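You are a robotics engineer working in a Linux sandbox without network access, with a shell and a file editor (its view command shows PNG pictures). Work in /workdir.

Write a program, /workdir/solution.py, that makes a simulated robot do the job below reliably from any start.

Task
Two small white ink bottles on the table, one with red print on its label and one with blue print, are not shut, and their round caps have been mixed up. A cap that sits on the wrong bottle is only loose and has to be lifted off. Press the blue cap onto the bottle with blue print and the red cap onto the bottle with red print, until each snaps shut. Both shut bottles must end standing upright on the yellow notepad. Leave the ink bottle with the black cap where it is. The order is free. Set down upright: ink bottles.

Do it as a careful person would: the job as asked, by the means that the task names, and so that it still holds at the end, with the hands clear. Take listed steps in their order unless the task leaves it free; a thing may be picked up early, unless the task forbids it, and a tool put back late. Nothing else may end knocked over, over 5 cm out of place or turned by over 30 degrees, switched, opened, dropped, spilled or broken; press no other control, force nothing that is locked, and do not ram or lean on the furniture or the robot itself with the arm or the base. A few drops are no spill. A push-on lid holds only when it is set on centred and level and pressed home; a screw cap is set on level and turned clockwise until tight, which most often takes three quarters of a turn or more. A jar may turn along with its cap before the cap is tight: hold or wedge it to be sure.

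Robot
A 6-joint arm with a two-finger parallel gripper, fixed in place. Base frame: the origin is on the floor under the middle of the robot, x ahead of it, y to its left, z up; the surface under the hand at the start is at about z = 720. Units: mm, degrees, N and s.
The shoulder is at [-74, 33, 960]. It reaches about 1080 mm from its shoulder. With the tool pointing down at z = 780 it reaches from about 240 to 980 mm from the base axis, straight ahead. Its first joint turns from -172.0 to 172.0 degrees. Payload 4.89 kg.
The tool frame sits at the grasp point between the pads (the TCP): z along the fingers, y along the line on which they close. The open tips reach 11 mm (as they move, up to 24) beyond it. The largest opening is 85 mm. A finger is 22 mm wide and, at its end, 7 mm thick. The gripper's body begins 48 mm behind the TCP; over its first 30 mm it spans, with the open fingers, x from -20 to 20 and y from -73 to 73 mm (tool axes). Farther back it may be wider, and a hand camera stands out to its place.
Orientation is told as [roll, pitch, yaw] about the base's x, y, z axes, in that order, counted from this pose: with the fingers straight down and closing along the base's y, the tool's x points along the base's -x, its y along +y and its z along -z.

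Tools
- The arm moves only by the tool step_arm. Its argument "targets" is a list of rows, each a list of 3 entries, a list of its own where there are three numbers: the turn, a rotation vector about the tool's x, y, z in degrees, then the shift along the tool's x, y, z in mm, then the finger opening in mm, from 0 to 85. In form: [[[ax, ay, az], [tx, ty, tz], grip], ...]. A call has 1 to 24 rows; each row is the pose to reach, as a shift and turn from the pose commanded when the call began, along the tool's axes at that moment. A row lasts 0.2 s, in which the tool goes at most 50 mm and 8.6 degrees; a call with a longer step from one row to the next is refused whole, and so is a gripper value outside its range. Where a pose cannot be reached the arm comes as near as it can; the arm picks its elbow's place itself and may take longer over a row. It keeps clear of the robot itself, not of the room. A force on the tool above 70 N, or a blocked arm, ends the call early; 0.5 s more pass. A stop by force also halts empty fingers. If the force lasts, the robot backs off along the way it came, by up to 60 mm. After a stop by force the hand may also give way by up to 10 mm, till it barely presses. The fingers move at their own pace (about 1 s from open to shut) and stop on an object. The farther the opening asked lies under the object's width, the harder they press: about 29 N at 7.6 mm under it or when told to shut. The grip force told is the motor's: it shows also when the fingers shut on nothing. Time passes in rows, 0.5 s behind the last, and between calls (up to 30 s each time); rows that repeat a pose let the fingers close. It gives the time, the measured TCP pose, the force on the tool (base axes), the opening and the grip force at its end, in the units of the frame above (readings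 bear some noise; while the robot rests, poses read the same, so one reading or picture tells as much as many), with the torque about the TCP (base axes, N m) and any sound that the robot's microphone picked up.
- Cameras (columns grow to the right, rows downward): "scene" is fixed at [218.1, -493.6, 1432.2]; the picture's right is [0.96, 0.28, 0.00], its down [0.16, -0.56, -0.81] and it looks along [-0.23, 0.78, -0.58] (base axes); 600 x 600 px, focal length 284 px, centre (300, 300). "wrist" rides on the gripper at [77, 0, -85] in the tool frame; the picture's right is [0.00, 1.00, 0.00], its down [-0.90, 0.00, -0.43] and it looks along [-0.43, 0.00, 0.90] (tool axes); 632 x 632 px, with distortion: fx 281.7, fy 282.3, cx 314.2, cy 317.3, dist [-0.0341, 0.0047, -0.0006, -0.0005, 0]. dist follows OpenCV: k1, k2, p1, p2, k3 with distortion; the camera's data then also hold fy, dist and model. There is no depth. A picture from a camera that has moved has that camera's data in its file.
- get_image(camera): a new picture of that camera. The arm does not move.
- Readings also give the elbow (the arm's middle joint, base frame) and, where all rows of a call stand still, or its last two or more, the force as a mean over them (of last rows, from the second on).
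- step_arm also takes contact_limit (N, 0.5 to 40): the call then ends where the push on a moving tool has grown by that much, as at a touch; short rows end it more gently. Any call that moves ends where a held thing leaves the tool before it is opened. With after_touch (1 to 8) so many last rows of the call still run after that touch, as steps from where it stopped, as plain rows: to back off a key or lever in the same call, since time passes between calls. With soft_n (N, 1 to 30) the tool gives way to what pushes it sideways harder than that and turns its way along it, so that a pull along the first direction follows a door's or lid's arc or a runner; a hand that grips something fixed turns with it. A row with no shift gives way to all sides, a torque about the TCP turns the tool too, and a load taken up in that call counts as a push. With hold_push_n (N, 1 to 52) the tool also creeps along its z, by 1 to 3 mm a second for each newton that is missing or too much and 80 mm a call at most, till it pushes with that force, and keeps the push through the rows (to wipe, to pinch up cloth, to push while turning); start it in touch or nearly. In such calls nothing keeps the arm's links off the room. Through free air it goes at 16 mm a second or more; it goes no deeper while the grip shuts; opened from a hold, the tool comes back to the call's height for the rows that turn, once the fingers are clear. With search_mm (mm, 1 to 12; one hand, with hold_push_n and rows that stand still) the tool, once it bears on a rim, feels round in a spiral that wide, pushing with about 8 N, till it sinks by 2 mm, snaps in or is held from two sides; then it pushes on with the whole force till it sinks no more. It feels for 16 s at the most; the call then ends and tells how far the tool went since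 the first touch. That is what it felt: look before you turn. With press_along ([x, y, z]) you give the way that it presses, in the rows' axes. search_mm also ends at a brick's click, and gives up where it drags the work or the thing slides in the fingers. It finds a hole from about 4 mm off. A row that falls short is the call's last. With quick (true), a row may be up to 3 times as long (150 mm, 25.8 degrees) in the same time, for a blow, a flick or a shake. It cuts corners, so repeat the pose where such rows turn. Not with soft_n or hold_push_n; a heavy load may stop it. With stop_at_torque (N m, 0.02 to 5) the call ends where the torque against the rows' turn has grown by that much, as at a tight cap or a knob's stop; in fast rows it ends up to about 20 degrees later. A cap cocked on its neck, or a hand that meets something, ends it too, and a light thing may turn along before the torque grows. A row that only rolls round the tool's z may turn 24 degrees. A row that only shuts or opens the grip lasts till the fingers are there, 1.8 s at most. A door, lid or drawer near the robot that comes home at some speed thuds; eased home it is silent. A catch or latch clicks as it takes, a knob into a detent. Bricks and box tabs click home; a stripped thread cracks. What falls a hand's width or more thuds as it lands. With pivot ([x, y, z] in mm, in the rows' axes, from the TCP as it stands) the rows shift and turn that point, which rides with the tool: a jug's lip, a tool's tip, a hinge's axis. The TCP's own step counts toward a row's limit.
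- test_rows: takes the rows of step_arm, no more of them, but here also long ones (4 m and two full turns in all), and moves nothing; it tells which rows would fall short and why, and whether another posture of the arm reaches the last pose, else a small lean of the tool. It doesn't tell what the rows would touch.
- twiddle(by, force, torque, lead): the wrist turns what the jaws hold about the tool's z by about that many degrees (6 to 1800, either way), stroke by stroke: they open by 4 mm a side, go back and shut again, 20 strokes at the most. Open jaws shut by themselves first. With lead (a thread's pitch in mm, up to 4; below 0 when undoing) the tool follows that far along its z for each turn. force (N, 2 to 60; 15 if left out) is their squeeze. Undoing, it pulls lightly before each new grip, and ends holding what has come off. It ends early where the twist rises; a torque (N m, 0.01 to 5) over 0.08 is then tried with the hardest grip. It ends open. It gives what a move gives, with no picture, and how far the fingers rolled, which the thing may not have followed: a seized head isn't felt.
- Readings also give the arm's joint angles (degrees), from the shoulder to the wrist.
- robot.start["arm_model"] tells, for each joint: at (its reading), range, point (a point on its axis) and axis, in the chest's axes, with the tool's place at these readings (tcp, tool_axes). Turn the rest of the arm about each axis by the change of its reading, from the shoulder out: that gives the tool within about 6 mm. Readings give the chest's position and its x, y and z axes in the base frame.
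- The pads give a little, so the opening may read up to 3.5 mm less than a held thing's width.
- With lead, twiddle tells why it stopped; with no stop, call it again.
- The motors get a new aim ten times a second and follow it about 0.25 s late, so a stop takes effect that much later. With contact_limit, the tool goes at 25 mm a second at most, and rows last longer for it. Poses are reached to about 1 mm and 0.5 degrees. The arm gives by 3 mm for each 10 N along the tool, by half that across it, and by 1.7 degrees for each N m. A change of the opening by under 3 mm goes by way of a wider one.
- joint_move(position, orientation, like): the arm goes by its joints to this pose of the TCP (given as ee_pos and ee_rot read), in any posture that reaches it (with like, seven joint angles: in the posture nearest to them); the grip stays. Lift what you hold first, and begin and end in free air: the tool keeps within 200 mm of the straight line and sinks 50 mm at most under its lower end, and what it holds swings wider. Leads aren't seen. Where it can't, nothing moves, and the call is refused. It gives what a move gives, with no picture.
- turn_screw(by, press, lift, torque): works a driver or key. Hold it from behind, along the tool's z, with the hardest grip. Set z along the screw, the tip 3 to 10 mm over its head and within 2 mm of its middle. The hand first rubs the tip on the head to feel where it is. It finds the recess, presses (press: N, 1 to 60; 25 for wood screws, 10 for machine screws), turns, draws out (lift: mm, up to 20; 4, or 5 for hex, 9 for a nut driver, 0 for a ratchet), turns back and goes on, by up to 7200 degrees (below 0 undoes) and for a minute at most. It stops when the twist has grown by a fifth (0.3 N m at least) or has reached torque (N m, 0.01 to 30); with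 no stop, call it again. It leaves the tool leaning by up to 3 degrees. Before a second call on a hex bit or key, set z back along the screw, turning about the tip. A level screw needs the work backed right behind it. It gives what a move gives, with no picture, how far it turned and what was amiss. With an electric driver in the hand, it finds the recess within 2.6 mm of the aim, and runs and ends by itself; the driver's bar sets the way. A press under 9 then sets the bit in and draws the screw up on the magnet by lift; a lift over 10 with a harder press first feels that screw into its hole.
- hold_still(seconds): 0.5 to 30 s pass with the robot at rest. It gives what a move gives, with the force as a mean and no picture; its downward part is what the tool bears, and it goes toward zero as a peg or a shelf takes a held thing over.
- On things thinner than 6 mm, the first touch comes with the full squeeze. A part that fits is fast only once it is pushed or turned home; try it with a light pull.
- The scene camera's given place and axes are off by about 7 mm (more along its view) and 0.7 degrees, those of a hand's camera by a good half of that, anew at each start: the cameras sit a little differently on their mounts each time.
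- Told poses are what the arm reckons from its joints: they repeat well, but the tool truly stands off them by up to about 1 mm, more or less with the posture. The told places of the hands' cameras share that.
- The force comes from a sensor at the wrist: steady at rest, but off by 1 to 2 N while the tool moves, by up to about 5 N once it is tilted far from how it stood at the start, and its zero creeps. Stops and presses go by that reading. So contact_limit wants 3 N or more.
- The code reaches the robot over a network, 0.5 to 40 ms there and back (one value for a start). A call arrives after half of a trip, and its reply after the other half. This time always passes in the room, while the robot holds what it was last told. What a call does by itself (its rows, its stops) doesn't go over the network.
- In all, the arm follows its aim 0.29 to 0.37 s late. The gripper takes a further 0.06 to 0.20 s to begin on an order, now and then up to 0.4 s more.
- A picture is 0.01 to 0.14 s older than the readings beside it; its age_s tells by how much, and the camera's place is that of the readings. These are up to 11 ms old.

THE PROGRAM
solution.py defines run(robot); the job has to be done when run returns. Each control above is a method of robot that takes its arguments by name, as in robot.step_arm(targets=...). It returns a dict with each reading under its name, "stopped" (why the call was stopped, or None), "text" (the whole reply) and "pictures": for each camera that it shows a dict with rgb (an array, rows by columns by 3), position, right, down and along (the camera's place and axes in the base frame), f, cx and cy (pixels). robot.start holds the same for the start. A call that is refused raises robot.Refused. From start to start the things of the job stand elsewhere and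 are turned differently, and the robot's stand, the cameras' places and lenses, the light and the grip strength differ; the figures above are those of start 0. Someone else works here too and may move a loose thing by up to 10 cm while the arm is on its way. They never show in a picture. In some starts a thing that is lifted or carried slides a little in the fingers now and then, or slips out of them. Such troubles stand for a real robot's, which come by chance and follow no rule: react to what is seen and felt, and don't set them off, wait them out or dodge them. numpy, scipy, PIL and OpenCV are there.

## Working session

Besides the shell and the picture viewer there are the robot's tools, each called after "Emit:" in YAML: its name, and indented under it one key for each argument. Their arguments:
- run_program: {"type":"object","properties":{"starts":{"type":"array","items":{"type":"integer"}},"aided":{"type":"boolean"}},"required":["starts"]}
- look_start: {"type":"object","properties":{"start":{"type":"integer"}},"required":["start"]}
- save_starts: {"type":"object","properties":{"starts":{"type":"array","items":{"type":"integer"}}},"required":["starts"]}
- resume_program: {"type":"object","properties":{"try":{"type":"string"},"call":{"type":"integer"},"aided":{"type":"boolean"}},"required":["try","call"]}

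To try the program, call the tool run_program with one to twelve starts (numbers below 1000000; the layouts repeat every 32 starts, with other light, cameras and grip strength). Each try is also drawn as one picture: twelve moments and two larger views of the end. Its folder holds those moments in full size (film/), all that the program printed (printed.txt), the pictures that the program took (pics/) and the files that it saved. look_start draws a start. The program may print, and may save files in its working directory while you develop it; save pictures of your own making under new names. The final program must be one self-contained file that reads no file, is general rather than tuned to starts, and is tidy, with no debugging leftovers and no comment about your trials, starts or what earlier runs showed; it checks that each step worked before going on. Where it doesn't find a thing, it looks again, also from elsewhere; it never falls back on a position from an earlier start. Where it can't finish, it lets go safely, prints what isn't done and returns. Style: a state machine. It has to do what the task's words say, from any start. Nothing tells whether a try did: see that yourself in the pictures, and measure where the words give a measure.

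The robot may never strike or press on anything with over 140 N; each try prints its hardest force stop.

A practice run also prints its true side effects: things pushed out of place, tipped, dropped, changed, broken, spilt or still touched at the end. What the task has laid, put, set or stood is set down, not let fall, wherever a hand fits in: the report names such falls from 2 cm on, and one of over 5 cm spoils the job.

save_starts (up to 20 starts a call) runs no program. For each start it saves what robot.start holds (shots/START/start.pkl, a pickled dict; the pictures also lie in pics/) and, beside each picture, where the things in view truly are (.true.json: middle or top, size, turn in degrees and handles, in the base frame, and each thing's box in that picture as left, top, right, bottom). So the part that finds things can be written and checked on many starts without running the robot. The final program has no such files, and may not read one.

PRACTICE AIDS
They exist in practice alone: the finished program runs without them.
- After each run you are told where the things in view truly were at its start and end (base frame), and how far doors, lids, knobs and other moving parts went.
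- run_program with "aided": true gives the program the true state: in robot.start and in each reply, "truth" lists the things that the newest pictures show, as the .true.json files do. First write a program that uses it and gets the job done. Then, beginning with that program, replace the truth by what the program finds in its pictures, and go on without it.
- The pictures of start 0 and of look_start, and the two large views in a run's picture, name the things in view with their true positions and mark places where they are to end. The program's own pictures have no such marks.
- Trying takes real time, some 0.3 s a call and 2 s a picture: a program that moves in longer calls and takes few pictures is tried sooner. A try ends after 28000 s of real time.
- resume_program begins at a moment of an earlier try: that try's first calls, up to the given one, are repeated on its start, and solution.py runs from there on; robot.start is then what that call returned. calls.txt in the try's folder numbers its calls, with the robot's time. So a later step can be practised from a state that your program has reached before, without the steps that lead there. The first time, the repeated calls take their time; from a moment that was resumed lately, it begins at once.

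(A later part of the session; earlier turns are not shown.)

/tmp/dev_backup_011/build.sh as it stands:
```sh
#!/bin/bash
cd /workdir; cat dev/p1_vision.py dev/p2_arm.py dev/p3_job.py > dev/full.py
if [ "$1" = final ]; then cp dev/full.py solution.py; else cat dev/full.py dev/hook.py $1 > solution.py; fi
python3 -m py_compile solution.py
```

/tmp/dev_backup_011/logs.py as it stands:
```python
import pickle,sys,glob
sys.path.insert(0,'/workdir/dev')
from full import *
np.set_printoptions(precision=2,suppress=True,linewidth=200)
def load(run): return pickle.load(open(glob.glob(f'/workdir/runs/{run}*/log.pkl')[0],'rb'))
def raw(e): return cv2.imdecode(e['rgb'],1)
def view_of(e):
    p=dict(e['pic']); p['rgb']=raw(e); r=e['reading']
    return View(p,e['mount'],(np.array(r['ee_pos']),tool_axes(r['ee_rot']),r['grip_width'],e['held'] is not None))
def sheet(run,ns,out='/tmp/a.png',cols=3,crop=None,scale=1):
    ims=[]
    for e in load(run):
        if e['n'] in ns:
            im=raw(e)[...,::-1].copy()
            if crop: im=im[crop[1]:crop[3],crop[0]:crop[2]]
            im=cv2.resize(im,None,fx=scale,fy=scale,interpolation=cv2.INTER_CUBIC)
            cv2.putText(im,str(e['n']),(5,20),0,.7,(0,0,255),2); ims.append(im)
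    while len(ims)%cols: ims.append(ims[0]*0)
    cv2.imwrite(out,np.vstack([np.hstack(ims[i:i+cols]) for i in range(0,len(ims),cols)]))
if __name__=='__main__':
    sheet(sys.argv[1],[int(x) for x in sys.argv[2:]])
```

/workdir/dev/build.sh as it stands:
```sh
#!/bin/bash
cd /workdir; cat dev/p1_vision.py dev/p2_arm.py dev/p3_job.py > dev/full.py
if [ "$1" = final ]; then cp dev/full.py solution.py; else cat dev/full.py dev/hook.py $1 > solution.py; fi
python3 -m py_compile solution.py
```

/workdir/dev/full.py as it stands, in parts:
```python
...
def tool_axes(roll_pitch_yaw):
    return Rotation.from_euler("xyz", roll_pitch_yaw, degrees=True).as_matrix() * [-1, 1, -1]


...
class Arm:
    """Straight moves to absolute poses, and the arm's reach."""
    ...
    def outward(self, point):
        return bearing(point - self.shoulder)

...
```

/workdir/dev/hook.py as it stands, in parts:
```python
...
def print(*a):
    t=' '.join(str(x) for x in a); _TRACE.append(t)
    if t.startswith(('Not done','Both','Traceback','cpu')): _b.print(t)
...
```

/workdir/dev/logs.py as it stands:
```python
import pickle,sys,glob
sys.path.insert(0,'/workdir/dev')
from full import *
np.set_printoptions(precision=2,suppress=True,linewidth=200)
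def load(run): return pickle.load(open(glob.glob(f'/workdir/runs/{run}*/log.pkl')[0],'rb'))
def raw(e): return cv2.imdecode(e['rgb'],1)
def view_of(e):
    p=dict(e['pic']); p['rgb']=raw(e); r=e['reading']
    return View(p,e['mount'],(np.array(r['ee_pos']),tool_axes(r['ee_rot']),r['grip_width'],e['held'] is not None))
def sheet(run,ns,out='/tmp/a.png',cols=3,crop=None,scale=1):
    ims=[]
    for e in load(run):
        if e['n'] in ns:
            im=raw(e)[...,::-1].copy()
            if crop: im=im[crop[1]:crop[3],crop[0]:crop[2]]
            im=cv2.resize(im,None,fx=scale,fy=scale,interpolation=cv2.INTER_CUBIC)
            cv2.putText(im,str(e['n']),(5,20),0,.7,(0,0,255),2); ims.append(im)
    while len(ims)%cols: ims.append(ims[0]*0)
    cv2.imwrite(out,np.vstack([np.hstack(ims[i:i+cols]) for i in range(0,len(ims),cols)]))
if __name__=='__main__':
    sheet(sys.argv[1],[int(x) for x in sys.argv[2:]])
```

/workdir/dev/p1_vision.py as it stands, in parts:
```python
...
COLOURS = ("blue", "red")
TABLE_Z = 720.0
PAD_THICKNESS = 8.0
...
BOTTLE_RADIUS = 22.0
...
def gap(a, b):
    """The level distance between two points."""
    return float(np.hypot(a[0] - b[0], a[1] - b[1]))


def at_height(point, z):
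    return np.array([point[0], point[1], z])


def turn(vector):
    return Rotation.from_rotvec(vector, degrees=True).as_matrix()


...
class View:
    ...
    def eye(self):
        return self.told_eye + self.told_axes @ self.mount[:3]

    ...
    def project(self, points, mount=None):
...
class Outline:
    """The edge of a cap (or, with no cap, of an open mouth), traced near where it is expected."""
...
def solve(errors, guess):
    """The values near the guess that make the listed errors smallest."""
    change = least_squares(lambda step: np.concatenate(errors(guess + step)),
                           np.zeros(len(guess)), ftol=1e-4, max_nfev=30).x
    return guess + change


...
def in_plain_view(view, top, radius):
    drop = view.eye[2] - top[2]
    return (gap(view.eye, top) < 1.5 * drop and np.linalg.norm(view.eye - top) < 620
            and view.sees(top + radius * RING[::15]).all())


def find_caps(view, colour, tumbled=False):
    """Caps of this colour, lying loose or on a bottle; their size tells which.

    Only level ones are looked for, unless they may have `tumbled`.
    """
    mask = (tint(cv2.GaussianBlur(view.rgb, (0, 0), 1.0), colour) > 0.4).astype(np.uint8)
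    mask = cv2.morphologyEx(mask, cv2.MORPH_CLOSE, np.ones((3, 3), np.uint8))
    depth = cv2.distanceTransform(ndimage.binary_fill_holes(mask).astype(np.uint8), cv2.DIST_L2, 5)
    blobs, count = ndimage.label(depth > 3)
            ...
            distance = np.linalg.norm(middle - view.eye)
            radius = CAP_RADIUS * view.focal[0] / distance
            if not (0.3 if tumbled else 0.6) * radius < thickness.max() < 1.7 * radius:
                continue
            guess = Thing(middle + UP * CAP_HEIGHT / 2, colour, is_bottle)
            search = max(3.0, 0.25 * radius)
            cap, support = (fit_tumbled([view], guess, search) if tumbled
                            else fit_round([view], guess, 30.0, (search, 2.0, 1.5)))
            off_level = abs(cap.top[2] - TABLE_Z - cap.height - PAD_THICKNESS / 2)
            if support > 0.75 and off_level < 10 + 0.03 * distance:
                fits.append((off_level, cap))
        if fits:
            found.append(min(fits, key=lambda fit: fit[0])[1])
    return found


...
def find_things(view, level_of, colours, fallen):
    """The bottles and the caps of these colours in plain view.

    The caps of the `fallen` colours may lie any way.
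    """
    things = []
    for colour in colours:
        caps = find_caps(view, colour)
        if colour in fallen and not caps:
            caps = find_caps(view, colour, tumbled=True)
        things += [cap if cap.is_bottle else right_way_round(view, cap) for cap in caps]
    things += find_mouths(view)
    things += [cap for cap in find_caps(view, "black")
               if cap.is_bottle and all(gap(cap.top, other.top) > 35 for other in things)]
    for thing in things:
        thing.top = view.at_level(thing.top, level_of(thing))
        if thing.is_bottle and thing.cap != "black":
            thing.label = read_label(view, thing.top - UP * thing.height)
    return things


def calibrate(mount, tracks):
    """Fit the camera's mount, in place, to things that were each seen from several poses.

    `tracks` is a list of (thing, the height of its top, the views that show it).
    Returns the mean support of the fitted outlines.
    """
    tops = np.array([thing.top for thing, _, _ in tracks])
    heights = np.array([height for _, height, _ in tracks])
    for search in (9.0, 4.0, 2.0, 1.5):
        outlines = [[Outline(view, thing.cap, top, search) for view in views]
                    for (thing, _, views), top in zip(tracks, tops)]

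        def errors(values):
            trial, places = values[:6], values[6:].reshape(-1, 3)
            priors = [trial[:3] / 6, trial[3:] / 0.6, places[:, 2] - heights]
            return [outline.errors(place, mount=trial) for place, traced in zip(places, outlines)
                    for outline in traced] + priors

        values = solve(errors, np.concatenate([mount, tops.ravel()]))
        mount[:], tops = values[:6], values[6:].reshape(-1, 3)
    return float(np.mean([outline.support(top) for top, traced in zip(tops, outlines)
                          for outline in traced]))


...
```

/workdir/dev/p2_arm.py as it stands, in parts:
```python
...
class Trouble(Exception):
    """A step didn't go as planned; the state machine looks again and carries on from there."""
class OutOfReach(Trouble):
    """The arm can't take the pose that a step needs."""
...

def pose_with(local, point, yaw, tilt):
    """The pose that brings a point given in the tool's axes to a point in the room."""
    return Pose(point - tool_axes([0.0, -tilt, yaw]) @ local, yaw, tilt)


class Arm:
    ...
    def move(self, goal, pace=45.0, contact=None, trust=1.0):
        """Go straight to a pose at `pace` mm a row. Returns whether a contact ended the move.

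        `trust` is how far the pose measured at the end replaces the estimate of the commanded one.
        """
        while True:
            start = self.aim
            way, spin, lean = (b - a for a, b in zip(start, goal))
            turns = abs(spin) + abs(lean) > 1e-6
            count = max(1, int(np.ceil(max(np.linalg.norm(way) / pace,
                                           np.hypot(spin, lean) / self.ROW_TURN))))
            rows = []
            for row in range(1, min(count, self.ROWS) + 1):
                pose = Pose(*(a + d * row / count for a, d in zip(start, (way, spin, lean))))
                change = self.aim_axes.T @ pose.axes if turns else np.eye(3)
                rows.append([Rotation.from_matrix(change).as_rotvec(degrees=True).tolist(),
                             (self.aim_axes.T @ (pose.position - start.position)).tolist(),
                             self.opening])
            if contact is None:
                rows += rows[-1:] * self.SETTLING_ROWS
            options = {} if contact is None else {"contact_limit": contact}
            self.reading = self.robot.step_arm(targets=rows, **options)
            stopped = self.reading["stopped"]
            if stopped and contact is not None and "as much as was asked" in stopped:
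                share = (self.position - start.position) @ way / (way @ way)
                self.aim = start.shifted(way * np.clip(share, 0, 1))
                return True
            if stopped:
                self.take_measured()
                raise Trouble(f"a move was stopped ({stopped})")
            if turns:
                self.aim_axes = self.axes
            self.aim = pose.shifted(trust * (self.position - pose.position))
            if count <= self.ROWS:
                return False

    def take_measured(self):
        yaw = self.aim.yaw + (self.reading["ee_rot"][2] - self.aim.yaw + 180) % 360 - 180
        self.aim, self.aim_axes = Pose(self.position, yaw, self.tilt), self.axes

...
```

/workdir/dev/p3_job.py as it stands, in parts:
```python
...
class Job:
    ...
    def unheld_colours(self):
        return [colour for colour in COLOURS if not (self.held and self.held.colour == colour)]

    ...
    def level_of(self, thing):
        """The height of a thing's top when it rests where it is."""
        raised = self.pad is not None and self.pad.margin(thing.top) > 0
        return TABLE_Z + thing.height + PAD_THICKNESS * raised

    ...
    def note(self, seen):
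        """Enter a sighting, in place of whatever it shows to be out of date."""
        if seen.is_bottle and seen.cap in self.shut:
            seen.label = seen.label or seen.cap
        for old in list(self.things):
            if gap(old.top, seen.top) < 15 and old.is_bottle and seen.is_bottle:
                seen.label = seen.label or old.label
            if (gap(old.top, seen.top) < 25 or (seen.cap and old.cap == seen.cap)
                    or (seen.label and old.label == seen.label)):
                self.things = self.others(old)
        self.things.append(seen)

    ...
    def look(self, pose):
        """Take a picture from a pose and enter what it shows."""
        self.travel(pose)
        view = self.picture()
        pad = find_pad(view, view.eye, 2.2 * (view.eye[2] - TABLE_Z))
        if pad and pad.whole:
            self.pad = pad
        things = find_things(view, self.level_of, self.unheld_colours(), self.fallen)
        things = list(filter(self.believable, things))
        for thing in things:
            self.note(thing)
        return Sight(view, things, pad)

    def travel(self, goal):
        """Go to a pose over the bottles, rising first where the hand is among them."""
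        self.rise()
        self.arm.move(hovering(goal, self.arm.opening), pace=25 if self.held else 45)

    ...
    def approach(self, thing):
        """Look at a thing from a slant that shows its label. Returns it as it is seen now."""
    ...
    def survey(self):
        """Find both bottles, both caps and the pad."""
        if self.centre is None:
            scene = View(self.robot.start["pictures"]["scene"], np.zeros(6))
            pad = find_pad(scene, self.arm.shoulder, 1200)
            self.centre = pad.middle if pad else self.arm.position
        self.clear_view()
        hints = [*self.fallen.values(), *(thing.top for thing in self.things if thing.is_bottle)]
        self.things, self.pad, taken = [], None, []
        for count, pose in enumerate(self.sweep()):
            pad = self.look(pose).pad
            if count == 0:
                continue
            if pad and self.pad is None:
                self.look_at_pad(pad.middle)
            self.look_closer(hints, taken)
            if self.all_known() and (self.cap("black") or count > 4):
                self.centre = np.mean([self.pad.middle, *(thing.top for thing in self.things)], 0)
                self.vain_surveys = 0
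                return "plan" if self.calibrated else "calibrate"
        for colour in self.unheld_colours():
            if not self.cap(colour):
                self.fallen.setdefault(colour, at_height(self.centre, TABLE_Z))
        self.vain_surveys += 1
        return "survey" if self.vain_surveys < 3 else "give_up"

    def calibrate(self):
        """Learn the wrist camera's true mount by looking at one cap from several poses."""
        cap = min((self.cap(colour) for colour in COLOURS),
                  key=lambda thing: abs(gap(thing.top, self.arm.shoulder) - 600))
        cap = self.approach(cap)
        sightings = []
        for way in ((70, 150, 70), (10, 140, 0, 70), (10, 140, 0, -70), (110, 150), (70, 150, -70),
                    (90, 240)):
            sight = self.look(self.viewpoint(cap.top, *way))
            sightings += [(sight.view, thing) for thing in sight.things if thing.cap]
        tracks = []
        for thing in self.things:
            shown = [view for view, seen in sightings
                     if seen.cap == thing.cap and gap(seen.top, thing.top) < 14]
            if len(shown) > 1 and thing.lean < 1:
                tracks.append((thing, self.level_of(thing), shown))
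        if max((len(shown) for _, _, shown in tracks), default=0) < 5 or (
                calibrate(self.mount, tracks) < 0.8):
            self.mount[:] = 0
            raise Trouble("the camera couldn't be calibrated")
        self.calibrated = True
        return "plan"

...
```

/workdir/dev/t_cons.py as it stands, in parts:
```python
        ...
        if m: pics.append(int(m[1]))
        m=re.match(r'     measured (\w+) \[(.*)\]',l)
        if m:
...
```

```bash
cd /workdir && sed -n 88,94p runs/021_start59/calls.txt | cut -c1-400; grep -h 'out of reach' runs/*/trace.txt | cut -c1-220; python3 - <<'EOF'
import sys; sys.path.insert(0,'/workdir/dev')
from logs import *
st=pickle.load(open('/workdir/shots/0/start.pkl','rb'))
class R: pass
r=R(); r.start=st; a=Arm(r)
print(a.shoulder)
# closest poses reached in all runs
import re
P=[]
for p in glob.glob('/workdir/runs/*/trace.txt'):
    for l in open(p):
        m=re.search(r' p(\[[^]]*\]) r(\[[^]]*\])',l)
        if m and 'out of reach' not in l:
            pos=np.array(eval(m[1])); rot=eval(m[2]); ax=tool_axes(rot)
            wrist=pos-242*ax[:,2]
            P.append((gap(wrist,a.shoulder),gap(pos,a.shoulder),pos[2],-rot[1],(rot[2]-a.outward(pos)+180)%360-180))
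P=np.array(sorted(P)); print(P[:25])
EOF
```

```text
88 149.5 s step_arm
89 150.6 s hold_still
90 150.6 s get_image
91 154.6 s step_arm
92 155.7 s hold_still
93 155.7 s get_image
take_bottle: out of reach
take_bottle: out of reach
take_bottle: out of reach
take_bottle: out of reach
take_bottle: out of reach
take_bottle: out of reach
take_bottle: out of reach
take_bottle: out of reach
take_bottle: out of reach
take_bottle: out of reach
take_bottle: out of reach
take_bottle: out of reach
take_bottle: out of reach
take_bottle: out of reach
take_bottle: out of reach
take_bottle: out of reach
take_bottle: out of reach
take_bottle: out of reach
take_bottle: out of reach
take_bottle: out of reach
take_bottle: out of reach
take_bottle: out of reach
take_bottle: out of reach
take_bottle: out of reach
take_bottle: out of reach
take_bottle: out of reach
take_bottle: out of reach
take_bottle: out of reach
take_bottle: out of reach
take_bottle: out of reach
  #40 51.6 p[299.3, 686.2, 818.4] r[0.2, 43.5, 70.3] f[2.7, 0.6, -0.4] g52.5/0 ['out of reach, approached as far as the arm can: row 7 (row 7: joint 3 ']
  #69 96.2 p[299.3, 690.1, 818.8] r[0.0, 42.6, 70.3] f[3.3, 0.7, -0.6] g52.0/0 ['out of reach, approached as far as the arm can: row 7 (row 7: joint 3 ']
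take_bottle: out of reach
take_bottle: out of reach
take_bottle: out of reach
take_bottle: out of reach
take_bottle: out of reach
take_bottle: out of reach
take_bottle: out of reach
take_bottle: out of reach
take_bottle: out of reach
take_bottle: out of reach
take_bottle: out of reach
take_bottle: out of reach
take_bottle: out of reach
take_bottle: out of reach
take_bottle: out of reach
take_bottle: out of reach
take_bottle: out of reach
  #91 154.6 p[155.9, 394.1, 1018.0] r[-0.5, -6.0, 85.2] f[1.2, -0.1, 0.5] g85.1/0 ['out of reach, approached as far as the arm can: row 11 (row 11: the ar']
[ 59.9  -0.1 960.1]
[[340.35 422.72 847.    19.9   -0.21]
 [342.78 343.2  819.1    0.1   -0.01]
 [343.01 343.43 814.5    0.1    0.02]
 [346.54 478.92 747.2   36.1   18.72]
 [346.65 479.02 747.1   36.1   18.73]
 [346.85 479.22 772.3   36.1   18.73]
 [346.92 479.33 819.5   36.1   18.7 ]
 [347.83 430.21 859.6   19.9    0.01]
 [351.64 485.97 773.4   35.8   15.37]
 [351.9  486.24 819.8   35.8   15.53]
 [351.92 486.3  748.4   35.8   15.32]
 [352.13 486.2  748.2   35.7   15.31]
 [354.51 437.29 859.8   20.    -0.36]
 [357.34 441.3  902.4   20.3   -0.21]
 [357.74 441.29 902.4   20.2   -0.3 ]
 [358.02 441.59 904.2   20.2   -0.14]
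 [358.06 442.02 872.2   20.3    0.09]
 [358.81 441.18 906.4   19.9    0.34]
 [358.93 442.1  872.4   20.1    0.19]
 [359.05 442.22 902.1   20.1   -0.11]
 [359.13 442.3  905.4   20.1    0.4 ]
 [359.33 441.3  904.3   19.8    0.07]
 [359.47 443.04 901.9   20.2    0.25]
 [360.28 443.04 902.8   20.     0.2 ]
 [361.04 442.62 902.2   19.7    0.09]]
```

```bash
cd /workdir/dev && python3 - <<'EOF'
def sub(path,pairs):
    s=open(path).read()
    for a,b in pairs:
        assert s.count(a)==1,(s.count(a),a)
        s=s.replace(a,b)
    open(path,'w').write(s)
sub('p1_vision.py',[
('''def find_caps(view, colour, tumbled=False):''','''def find_caps(view, colour, level_of, tumbled=False):'''),
('''            off_level = abs(cap.top[2] - TABLE_Z - cap.height - PAD_THICKNESS / 2)
            if support > 0.75 and off_level < 10 + 0.03 * distance:''',
'''            off_level = abs(cap.top[2] - level_of(cap))
            if support > 0.75 and off_level < 25:'''),
('''        caps = find_caps(view, colour)
''','''        caps = find_caps(view, colour, level_of)
'''),
('''find_caps(view, colour, tumbled=True)''','''find_caps(view, colour, level_of, tumbled=True)'''),
('''find_caps(view, "black")''','''find_caps(view, "black", level_of)'''),
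('''    """Fit the camera's mount, in place, to things that were each seen from several poses.

    `tracks` is a list of (thing, the height of its top, the views that show it).
    Returns the mean support of the fitted outlines.
    """
    tops = np.array([thing.top for thing, _, _ in tracks])
    heights = np.array([height for _, height, _ in tracks])
    for search in (9.0, 4.0, 2.0, 1.5):
        outlines = [[Outline(view, thing.cap, top, search) for view in views]
                    for (thing, _, views), top in zip(tracks, tops)]

        def errors(values):
            trial, places = values[:6], values[6:].reshape(-1, 3)
            priors = [trial[:3] / 6, trial[3:] / 0.6, places[:, 2] - heights]
            return [outline.errors(place, mount=trial) for place, traced in zip(places, outlines)
                    for outline in traced] + priors

        values = solve(errors, np.concatenate([mount, tops.ravel()]))
        mount[:], tops = values[:6], values[6:].reshape(-1, 3)
''','''    """Fit the camera's mount, in place, to caps that were each seen from several poses.

    Each track is a list of (view, the cap as it was found in that view).
    Returns the mean support of the fitted outlines.
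    """
    tops = np.array([np.mean([cap.top for _, cap in track], axis=0) for track in tracks])
    heights = tops[:, 2].copy()
    outlines = [[Outline(view, cap.cap, cap.top, 5.0) for view, cap in track] for track in tracks]

    def errors(values):
        trial, places = values[:6], values[6:].reshape(-1, 3)
        priors = [trial[:3] / 6, trial[3:] / 0.6, places[:, 2] - heights]
        return [outline.errors(place, mount=trial) for place, traced in zip(places, outlines)
                for outline in traced] + priors

    for search in (4.0, 2.0, 1.5, 1.5):
        values = solve(errors, np.concatenate([mount, tops.ravel()]))
        mount[:], tops = values[:6], values[6:].reshape(-1, 3)
        outlines = [[Outline(view, cap.cap, top, search) for view, cap in track]
                    for track, top in zip(tracks, tops)]
'''),
])
sub('p2_arm.py',[
('''            turns = abs(spin) + abs(lean) > 1e-6
            count = max(1, int(np.ceil(max(np.linalg.norm(way) / pace,
                                           np.hypot(spin, lean) / self.ROW_TURN))))
''','''            astray = turn_between(start.axes, self.aim_axes)
            turns = abs(spin) + abs(lean) > 1e-6 or np.linalg.norm(astray) > 3
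            angle = np.hypot(spin, lean) + np.linalg.norm(astray)
            count = max(1, int(np.ceil(max(np.linalg.norm(way) / pace, angle / self.ROW_TURN))))
'''),
('''                change = self.aim_axes.T @ pose.axes if turns else np.eye(3)
                rows.append([Rotation.from_matrix(change).as_rotvec(degrees=True).tolist(),
''','''                axes = pose.axes @ turn(astray * (1 - row / count)) if turns else self.aim_axes
                rows.append([turn_between(self.aim_axes, axes).tolist(),
'''),
('''                raise Trouble(f"a move was stopped ({stopped})")
''','''                raise Trouble(f"a move was stopped ({stopped})")
            if "out of reach" in self.reading["text"]:
                self.take_measured()
                raise OutOfReach("the arm fell short")
'''),
('''def pose_with(local''','''def turn_between(first, second):
    """The rotation vector, in the first axes, that brings them to the second."""
    return Rotation.from_matrix(first.T @ second).as_rotvec(degrees=True)


def pose_with(local'''),
])
sub('p3_job.py',[
('''            if gap(old.top, seen.top) < 15 and old.is_bottle and seen.is_bottle:''',
 '''            if gap(old.top, seen.top) < BOTTLE_RADIUS and old.is_bottle and seen.is_bottle:'''),
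('''        """Take a picture from a pose and enter what it shows."""
        self.travel(pose)
''','''        """Take a picture from a pose, or as near as the arm comes, and enter what it shows."""
        with contextlib.suppress(OutOfReach):
            self.travel(pose)
'''),
('''        for colour in self.unheld_colours():
            if not self.cap(colour):
                self.fallen.setdefault(colour, at_height(self.centre, TABLE_Z))
        self.vain_surveys += 1
        return "survey" if self.vain_surveys < 3 else "give_up"
''','''        if not self.calibrated and any(map(self.cap, COLOURS)):
            return "calibrate"
        for colour in self.unheld_colours():
            if not self.cap(colour):
                self.fallen.setdefault(colour, at_height(self.centre, TABLE_Z))
        self.vain_surveys += 1
        return "survey" if self.vain_surveys < 3 else "give_up"
'''),
('''        cap = min((self.cap(colour) for colour in COLOURS),
                  key=lambda thing: abs(gap(thing.top, self.arm.shoulder) - 600))
        cap = self.approach(cap)
''','''        cap = self.approach(min(filter(None, map(self.cap, COLOURS)),
                                key=lambda thing: abs(gap(thing.top, self.arm.shoulder) - 600)))
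'''),
('''        tracks = []
        for thing in self.things:
            shown = [view for view, seen in sightings
                     if seen.cap == thing.cap and gap(seen.top, thing.top) < 14]
            if len(shown) > 1 and thing.lean < 1:
                tracks.append((thing, self.level_of(thing), shown))
        if max((len(shown) for _, _, shown in tracks), default=0) < 5 or (
                calibrate(self.mount, tracks) < 0.8):
''','''        tracks = [[(view, seen) for view, seen in sightings if seen.cap == thing.cap
                   and seen.is_bottle == thing.is_bottle and gap(seen.top, thing.top) < 30]
                  for thing in self.things if thing.lean < 1]
        tracks = [track for track in tracks if len(track) > 1]
        if max(map(len, tracks), default=0) < 5 or calibrate(self.mount, tracks) < 0.8:
'''),
])
EOF
./build.sh; grep -n 'find_caps\|calibrate(' t_*.py x_*.py | head -20; cat t_mouths2.py; grep -n 'STATE\|picture\|mount' ../runs/021_start55/trace.txt | head -30
```

```text
t_hollow.py:17:            for t in find_caps(v,col):
t_tumble2.py:14:            ups=find_caps(v,col)
t_tumble2.py:15:            for t in find_caps(v,col,True):
import glob,sys,pickle
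from logs import *
from multiprocessing import Pool
def one(path):
    out=[];n=0
    for e in pickle.load(open(path,'rb')):
        if not e.get('truth') or e['mount'] is None: continue
        pots=[np.array(t['centre'],float) for t in e['truth'] if t['name']=='ink refill pot']
        caps=[np.array(t['centre'],float) for t in e['truth'] if t['name']=='refill pot cap']
        opens=[p for p in pots if not any(gap(p,c)<12 and c[2]<p[2]+32 for c in caps)]
        v=view_of(e)
        if v.eye[2]<900: continue
        n+=1
        for f in find_mouths(v):
            if not any(gap(f.top,p)<25 for p in opens): out.append((path.split('/')[-2],e['n'],f.top.round(),round(v.eye[2])))
    return n,out
if __name__=='__main__':
    paths=sorted(glob.glob('/workdir/runs/01[0-5]*/log.pkl'))
    R=Pool(2).map(one,paths)
    print(sum(r[0] for r in R))
    for r in R:
        for x in r[1]: print(x)
1:STATE survey None
3:  #3 picture
6:  #6 picture
9:  #9 picture
12:  #12 picture
15:  #15 picture
18:  #18 picture
21:  #21 picture
24:  #24 picture
27:STATE calibrate None
29:  #27 picture
32:  #30 picture
35:  #33 picture
38:  #36 picture
41:  #39 picture
44:  #42 picture
47:  #45 picture
49:     mount [-0.37 -0.89 -8.04 -0.45 -0.1  -0.36]
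50:STATE plan None
51:STATE take_cap blue
53:  #48 picture
56:  #51 picture
59:  #54 picture
61:  #57 picture
65:  #61 picture
69:  #65 picture
71:STATE plan blue
72:STATE set_cap blue
75:  #69 picture
77:  #72 picture
```

```bash
cd /workdir/dev && python3 - <<'EOF'
s=open('p3_job.py').read()
a='''        if not self.calibrated and any(map(self.cap, COLOURS)):
            return "calibrate"
        for colour in self.unheld_colours():
            if not self.cap(colour):
                self.fallen.setdefault(colour, at_height(self.centre, TABLE_Z))
        self.vain_surveys += 1
        return "survey" if self.vain_surveys < 3 else "give_up"
'''
b='''        self.vain_surveys += 1
        if self.vain_surveys > 3:
            return "give_up"
        if not self.calibrated and any(map(self.cap, COLOURS)):
            return "calibrate"
        for colour in self.unheld_colours():
            if not self.cap(colour):
                self.fallen.setdefault(colour, at_height(self.centre, TABLE_Z))
        return "survey"
'''
assert a in s
open('p3_job.py','w').write(s.replace(a,b))
EOF
./build.sh; cat > t_caps.py <<'EOF'
import glob,sys,pickle
from logs import *
from multiprocessing import Pool
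def one(path):
    out=[];n=0;hit=0;errs=[]
    for e in pickle.load(open(path,'rb')):
        if not e.get('truth') or e['mount'] is None: continue
        v=view_of(e)
        if v.eye[2]<890 or e['held']: continue
        n+=1
        caps=[(np.array(t['centre'],float),t.get('tilt',0)) for t in e['truth'] if t['name']=='refill pot cap']
        pads=[t for t in e['truth'] if t['name']=='test log pad']
        lv=lambda t: TABLE_Z+t.height+ (8 if any(gap(c,t.top)<25 and abs(c[2]-780)<2 for c,_ in caps) else 0)
        found=[f for col in ('red','blue','black') for f in find_caps(v,col,lv) if col!='black' or f.is_bottle]
        for f in found:
            m=[c for c,_ in caps if gap(f.top,c)<28]
            if not m: out.append((path.split('/')[-2],e['n'],'FALSE',f.cap,f.is_bottle,f.top.round()))
            elif (m[0][2]>755)!=f.is_bottle: out.append((path.split('/')[-2],e['n'],'CLASS',f.cap,f.is_bottle,f.top.round(),m[0]))
            else: hit+=1; errs.append(f.top[2]-m[0][2]-6.5)
        for c,tilt in caps:
            if tilt<2 and in_plain_view(v,c,20) and not any(gap(f.top,c)<28 for f in found): out.append((path.split('/')[-2],e['n'],'MISS',c,round(np.linalg.norm(v.eye-c))))
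    return n,hit,out,errs
if __name__=='__main__':
    paths=sorted(sum((glob.glob('/workdir/runs/%s*/log.pkl'%p) for p in sys.argv[1:]),[]))
    R=Pool(2).map(one,paths)
    print(sum(r[0] for r in R),sum(r[1] for r in R), np.percentile(sum((r[3] for r in R),[]),(0,1,10,50,90,99,100)))
    for r in R:
        for x in r[2]: print(*x)
EOF
time python3 t_caps.py 010 015 016 019 020 021 > /tmp/caps.txt; head -1 /tmp/caps.txt; grep -c MISS /tmp/caps.txt; grep -v MISS /tmp/caps.txt | head -60; grep MISS /tmp/caps.txt | head -70
```

```text
1642 2436 [-18.21 -13.55  -5.17  -0.11   1.41   5.     6.2 ]
31
1642 2436 [-18.21 -13.55  -5.17  -0.11   1.41   5.     6.2 ]
019_start24 18 FALSE red False [832. 266. 719.]
019_start24 21 FALSE red False [831. 266. 724.]
021_start48 3 FALSE black True [410. 681. 776.]
021_start54 27 FALSE red False [301. 730. 726.]
021_start59 90 FALSE red False [406. 723. 718.]
010_start12 97 MISS [436. 484. 772.] 306
010_start13 142 MISS [118. 830. 780.] 278
010_start14 4 MISS [510. 515. 772.] 386
010_start14 12 MISS [400. 670. 727.] 294
010_start14 94 MISS [510. 515. 772.] 368
010_start14 138 MISS [343. 863. 780.] 267
010_start3 62 MISS [410. 561. 772.] 170
010_start6 4 MISS [581. 660. 772.] 438
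010_start6 55 MISS [581. 660. 772.] 201
010_start7 54 MISS [460. 553. 772.] 167
010_start8 51 MISS [510. 682. 772.] 157
015_start35 110 MISS [410. 561. 772.] 173
015_start38 6 MISS [581. 660. 772.] 440
015_start39 77 MISS [460. 553. 772.] 161
015_start64 33 MISS [410. 490. 772.] 261
015_start65 27 MISS [350. 670. 727.] 290
015_start67 12 MISS [410. 561. 772.] 335
015_start67 78 MISS [410. 561. 772.] 161
016_start68 15 MISS [410. 480. 772.] 335
016_start69 3 MISS [460. 771. 772.] 518
016_start70 6 MISS [581. 660. 772.] 436
019_start21 103 MISS [510. 599. 772.] 170
019_start23 80 MISS [460. 668. 772.] 160
019_start24 3 MISS [894. 173. 772.] 501
020_start58 74 MISS [410. 677. 772.] 162
020_start88 39 MISS [827. 262. 727.] 211
021_start19 27 MISS [400. 720. 727.] 357
021_start48 112 MISS [410. 681. 772.] 159
021_start49 12 MISS [460. 751. 772.] 330
021_start53 75 MISS [510. 599. 772.] 170
021_start55 179 MISS [460. 668. 772.] 166
real	1m48.839s
user	3m17.245s
sys	0m1.267s
```

```bash
cd /workdir/dev && python3 - <<'EOF'
from logs import *
import re
ims=[]
for l in open('/tmp/caps.txt'):
    if 'MISS' not in l and 'FALSE' not in l: continue
    run,n=l.split()[:2]; c=np.array(re.search(r'\[(.*)\]',l)[1].split(),float)
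    e=[e for e in load(run) if e['n']==int(n)][0]; v=view_of(e); x,y=v.project(c).astype(int)
    im=cv2.copyMakeBorder(raw(e),50,50,50,50,cv2.BORDER_CONSTANT)[y:y+100,x:x+100,::-1]
    im=cv2.resize(im,None,fx=1.5,fy=1.5); cv2.putText(im,run[-2:]+'/'+n+l.split()[2][0],(3,15),0,.5,(0,0,255),1); ims.append(im)
while len(ims)%9: ims.append(ims[0]*0)
cv2.imwrite('/tmp/a.png',np.vstack([np.hstack(ims[i:i+9]) for i in range(0,len(ims),9)]))
EOF
cat > t_calib.py <<'EOF'
import glob,sys,pickle,re
from logs import *
from multiprocessing import Pool
def one(path):
    L=pickle.load(open(path,'rb')); true=L[-1]['mount']
    ns=[];on=False
    for l in open(path.replace('log.pkl','trace.txt')):
        if l.startswith('STATE'):
            if on: break
            on='calibrate' in l
        elif on and 'picture' in l: ns.append(int(l.split()[0][1:]))
    if len(ns)<7: return path,[]
    rng=np.random.default_rng(len(path)+ns[0]); res=[]
    for trial in range(3):
        want=true.copy() if trial==0 else np.array([*rng.choice([-8,8],2),(-17,17)[trial-1],*rng.choice([-.9,.9],3)])
        mount=np.zeros(6); sightings=[]
        for e in L:
            if e['n'] not in ns[-6:]: continue
            e['mount']=true; v=view_of(e)
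            eye,axes=v.eye,v.told_axes@turn(true[3:])
            v.told_axes=axes@turn(want[3:]).T; v.told_eye=eye-v.told_axes@want[:3]; v.mount=mount
            sightings+=[(v,t) for t in find_things(v,lambda t:TABLE_Z+t.height,COLOURS,{}) if t.cap]
        last={t.cap:t for _,t in sightings}
        tracks=[[(v,s) for v,s in sightings if s.cap==t.cap and s.is_bottle==t.is_bottle and gap(s.top,t.top)<30] for t in last.values()]
        tracks=[t for t in tracks if len(t)>1]
        if max(map(len,tracks),default=0)<5: res.append('FEW %s'%[len(t) for t in tracks]); continue
        s=calibrate(mount,tracks)
        res.append('%s %.2f %s'%([len(t) for t in tracks],s,mount-want))
    return path,res
if __name__=='__main__':
    paths=sorted(sum((glob.glob('/workdir/runs/%s*/log.pkl'%p) for p in sys.argv[1:]),[]))
    for p,r in Pool(2).map(one,paths): print(p.split('/')[-2],' | '.join(r))
EOF
time python3 t_calib.py 019 020 021 016
```

```text
016_start68 [6, 3] 0.99 [-0.29 -0.2   1.23  0.14  0.09  0.03] | [6, 3] 0.99 [-0.24 -0.21  1.33  0.14  0.08  0.02] | [6] 0.99 [-0.35 -0.47  1.14  0.04  0.11  0.05]
016_start69 [6, 6] 0.98 [ 0.09 -0.24  0.34 -0.02 -0.02 -0.02] | [6, 6, 2] 0.98 [ 0.13 -0.39  0.38 -0.06 -0.03 -0.03] | [6, 6] 0.98 [-0.01 -0.19  0.22 -0.03  0.   -0.01]
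016_start70 [6, 6] 0.98 [ 0.09 -0.25  0.88  0.05 -0.03 -0.01] | [6, 6] 0.98 [ 0.18 -0.17  0.94  0.07 -0.04 -0.02] | [6, 5] 0.98 [ 0.05 -0.21  0.75  0.05 -0.02 -0.  ]
016_start71 [6, 5] 0.99 [ 0.01 -0.3   0.7   0.   -0.   -0.  ] | [6, 5] 0.99 [ 0.07 -0.39  0.76 -0.01 -0.01 -0.01] | [6, 5] 0.99 [ 0.07 -0.33  0.64 -0.01 -0.01 -0.02]
019_start17 [6, 6] 0.99 [ 0.28 -0.45  0.58 -0.06 -0.07 -0.04] | [6, 6, 2] 0.99 [ 0.16 -0.56  0.61 -0.08 -0.04 -0.04] | [6, 6] 0.99 [ 0.34 -0.38  0.53 -0.06 -0.08 -0.05]
019_start21 [6, 5] 0.99 [-0.1  -0.31  0.94  0.02  0.03 -0.  ] | [6, 5, 2] 0.99 [-0.1  -0.39  0.92  0.    0.04 -0.01] | [6, 5] 0.99 [-0.07 -0.36  0.85  0.    0.03 -0.01]
019_start23 [6, 4] 0.99 [ 0.07 -0.33  0.64 -0.   -0.01 -0.01] | [6, 5, 2] 0.99 [ 0.16 -0.4   0.65 -0.02 -0.04 -0.04] | [6, 3] 0.99 [ 0.25 -0.55  0.47 -0.12 -0.08 -0.03]
019_start24 [6, 6] 0.98 [ 0.15 -0.47  0.62 -0.05 -0.03 -0.04] | [6, 6] 0.98 [ 0.14 -0.54  0.63 -0.07 -0.02 -0.05] | [6, 6] 0.98 [ 0.03 -0.41  0.53 -0.05 -0.   -0.03]
020_start58 [6, 4, 2] 1.00 [-0.08 -0.49  0.89 -0.02  0.03 -0.02] | [6, 4, 2] 1.00 [ 0.01 -0.56  0.92 -0.02  0.01 -0.02] | [6, 3, 2] 1.00 [-0.11 -0.61  0.82 -0.07  0.04 -0.01]
020_start73 [6, 4] 0.99 [-0.05 -0.51  0.96 -0.02  0.02 -0.01] | [6, 5] 0.99 [-0.03 -0.42  1.02  0.01  0.03 -0.01] | [6, 2] 0.98 [ 0.14 -0.64  0.8  -0.1  -0.04 -0.02]
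020_start88 [6, 6] 0.99 [-0.16 -0.34  0.49 -0.03  0.04 -0.02] | [6, 6] 0.99 [-0.04 -0.44  0.56 -0.05  0.02 -0.04] | [6, 6] 0.99 [-0.06 -0.38  0.4  -0.06  0.02 -0.04]
021_start19 [6] 0.97 [ 0.05 -0.11  0.39  0.03 -0.01 -0.02] | [6] 0.97 [ 0.2  -0.25  0.48  0.   -0.05 -0.04] | [6] 0.97 [ 0.2  -0.18  0.29 -0.01 -0.05 -0.04]
021_start48 [6, 4, 2] 0.99 [ 0.01 -0.36  0.65 -0.01  0.   -0.01] | [6, 5, 2] 0.99 [ 0.05 -0.38  0.68 -0.01 -0.02 -0.03] | [6, 3] 0.99 [-0.11 -0.32  0.55 -0.01  0.03  0.  ]
021_start49 [6, 6] 0.99 [ 0.13 -0.21  0.37 -0.01 -0.03 -0.02] | [6, 6, 2] 0.99 [ 0.34 -0.42  0.51 -0.05 -0.09 -0.05] | [6, 6, 2] 0.99 [ 0.32 -0.37  0.41 -0.05 -0.08 -0.04]
021_start50 [6, 6] 0.98 [ 0.3  -0.31  0.83  0.01 -0.07 -0.05] | [6, 6, 2] 0.98 [ 0.34 -0.32  0.83  0.01 -0.08 -0.05] | [6, 6, 2] 0.98 [ 0.32 -0.28  0.73  0.01 -0.07 -0.05]
021_start51 [6] 0.98 [-0.23 -0.06  0.48  0.05  0.07  0.01] | [6] 0.98 [-0.06 -0.23  0.51  0.01  0.03 -0.02] | [6] 0.98 [-0.04 -0.18  0.32 -0.01  0.02 -0.02]
021_start52 [6, 5] 0.99 [ 0.01 -0.13  0.36  0.    0.   -0.  ] | [6, 4, 2] 0.99 [ 0.01 -0.3   0.48 -0.02  0.01 -0.02] | [6, 4] 0.99 [ 0.03 -0.18  0.3  -0.02 -0.   -0.02]
021_start53 [6, 5] 0.99 [-0.02 -0.27  0.75  0.02  0.01  0.01] | [6, 5] 0.99 [ 0.03 -0.37  0.83  0.01 -0.    0.  ] | [6, 5] 0.99 [ 0.02 -0.29  0.68  0.01  0.    0.  ]
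021_start54 [6, 4, 2] 0.99 [-0.04 -0.57  1.13 -0.    0.02 -0.  ] | [6, 3] 0.99 [-0.09 -0.45  1.11  0.02  0.04  0.  ] | [6, 2] 0.99 [ 0.04 -0.39  1.    0.01  0.   -0.03]
021_start55 [6, 4] 0.97 [-0.23 -0.47  1.06  0.03  0.07  0.01] | [6, 4] 0.97 [-0.24 -0.44  1.07  0.04  0.08 -0.  ] | [6, 5] 0.98 [-0.08 -0.54  0.94  0.    0.04 -0.01]
021_start56 [6, 6] 0.98 [ 0.18 -0.58  0.92 -0.03 -0.05 -0.03] | [6, 6] 0.98 [ 0.28 -0.68  0.95 -0.05 -0.07 -0.04] | [6, 6] 0.98 [ 0.26 -0.63  0.83 -0.05 -0.06 -0.04]
021_start57 [6, 6] 0.99 [-0.03 -0.19  0.36 -0.01  0.   -0.  ] | [6, 6] 0.99 [ 0.04 -0.28  0.37 -0.03 -0.01 -0.02] | [6, 6] 0.99 [ 0.04 -0.22  0.24 -0.03 -0.01 -0.02]
021_start59 
real	0m58.977s
user	1m45.101s
sys	0m2.453s
```

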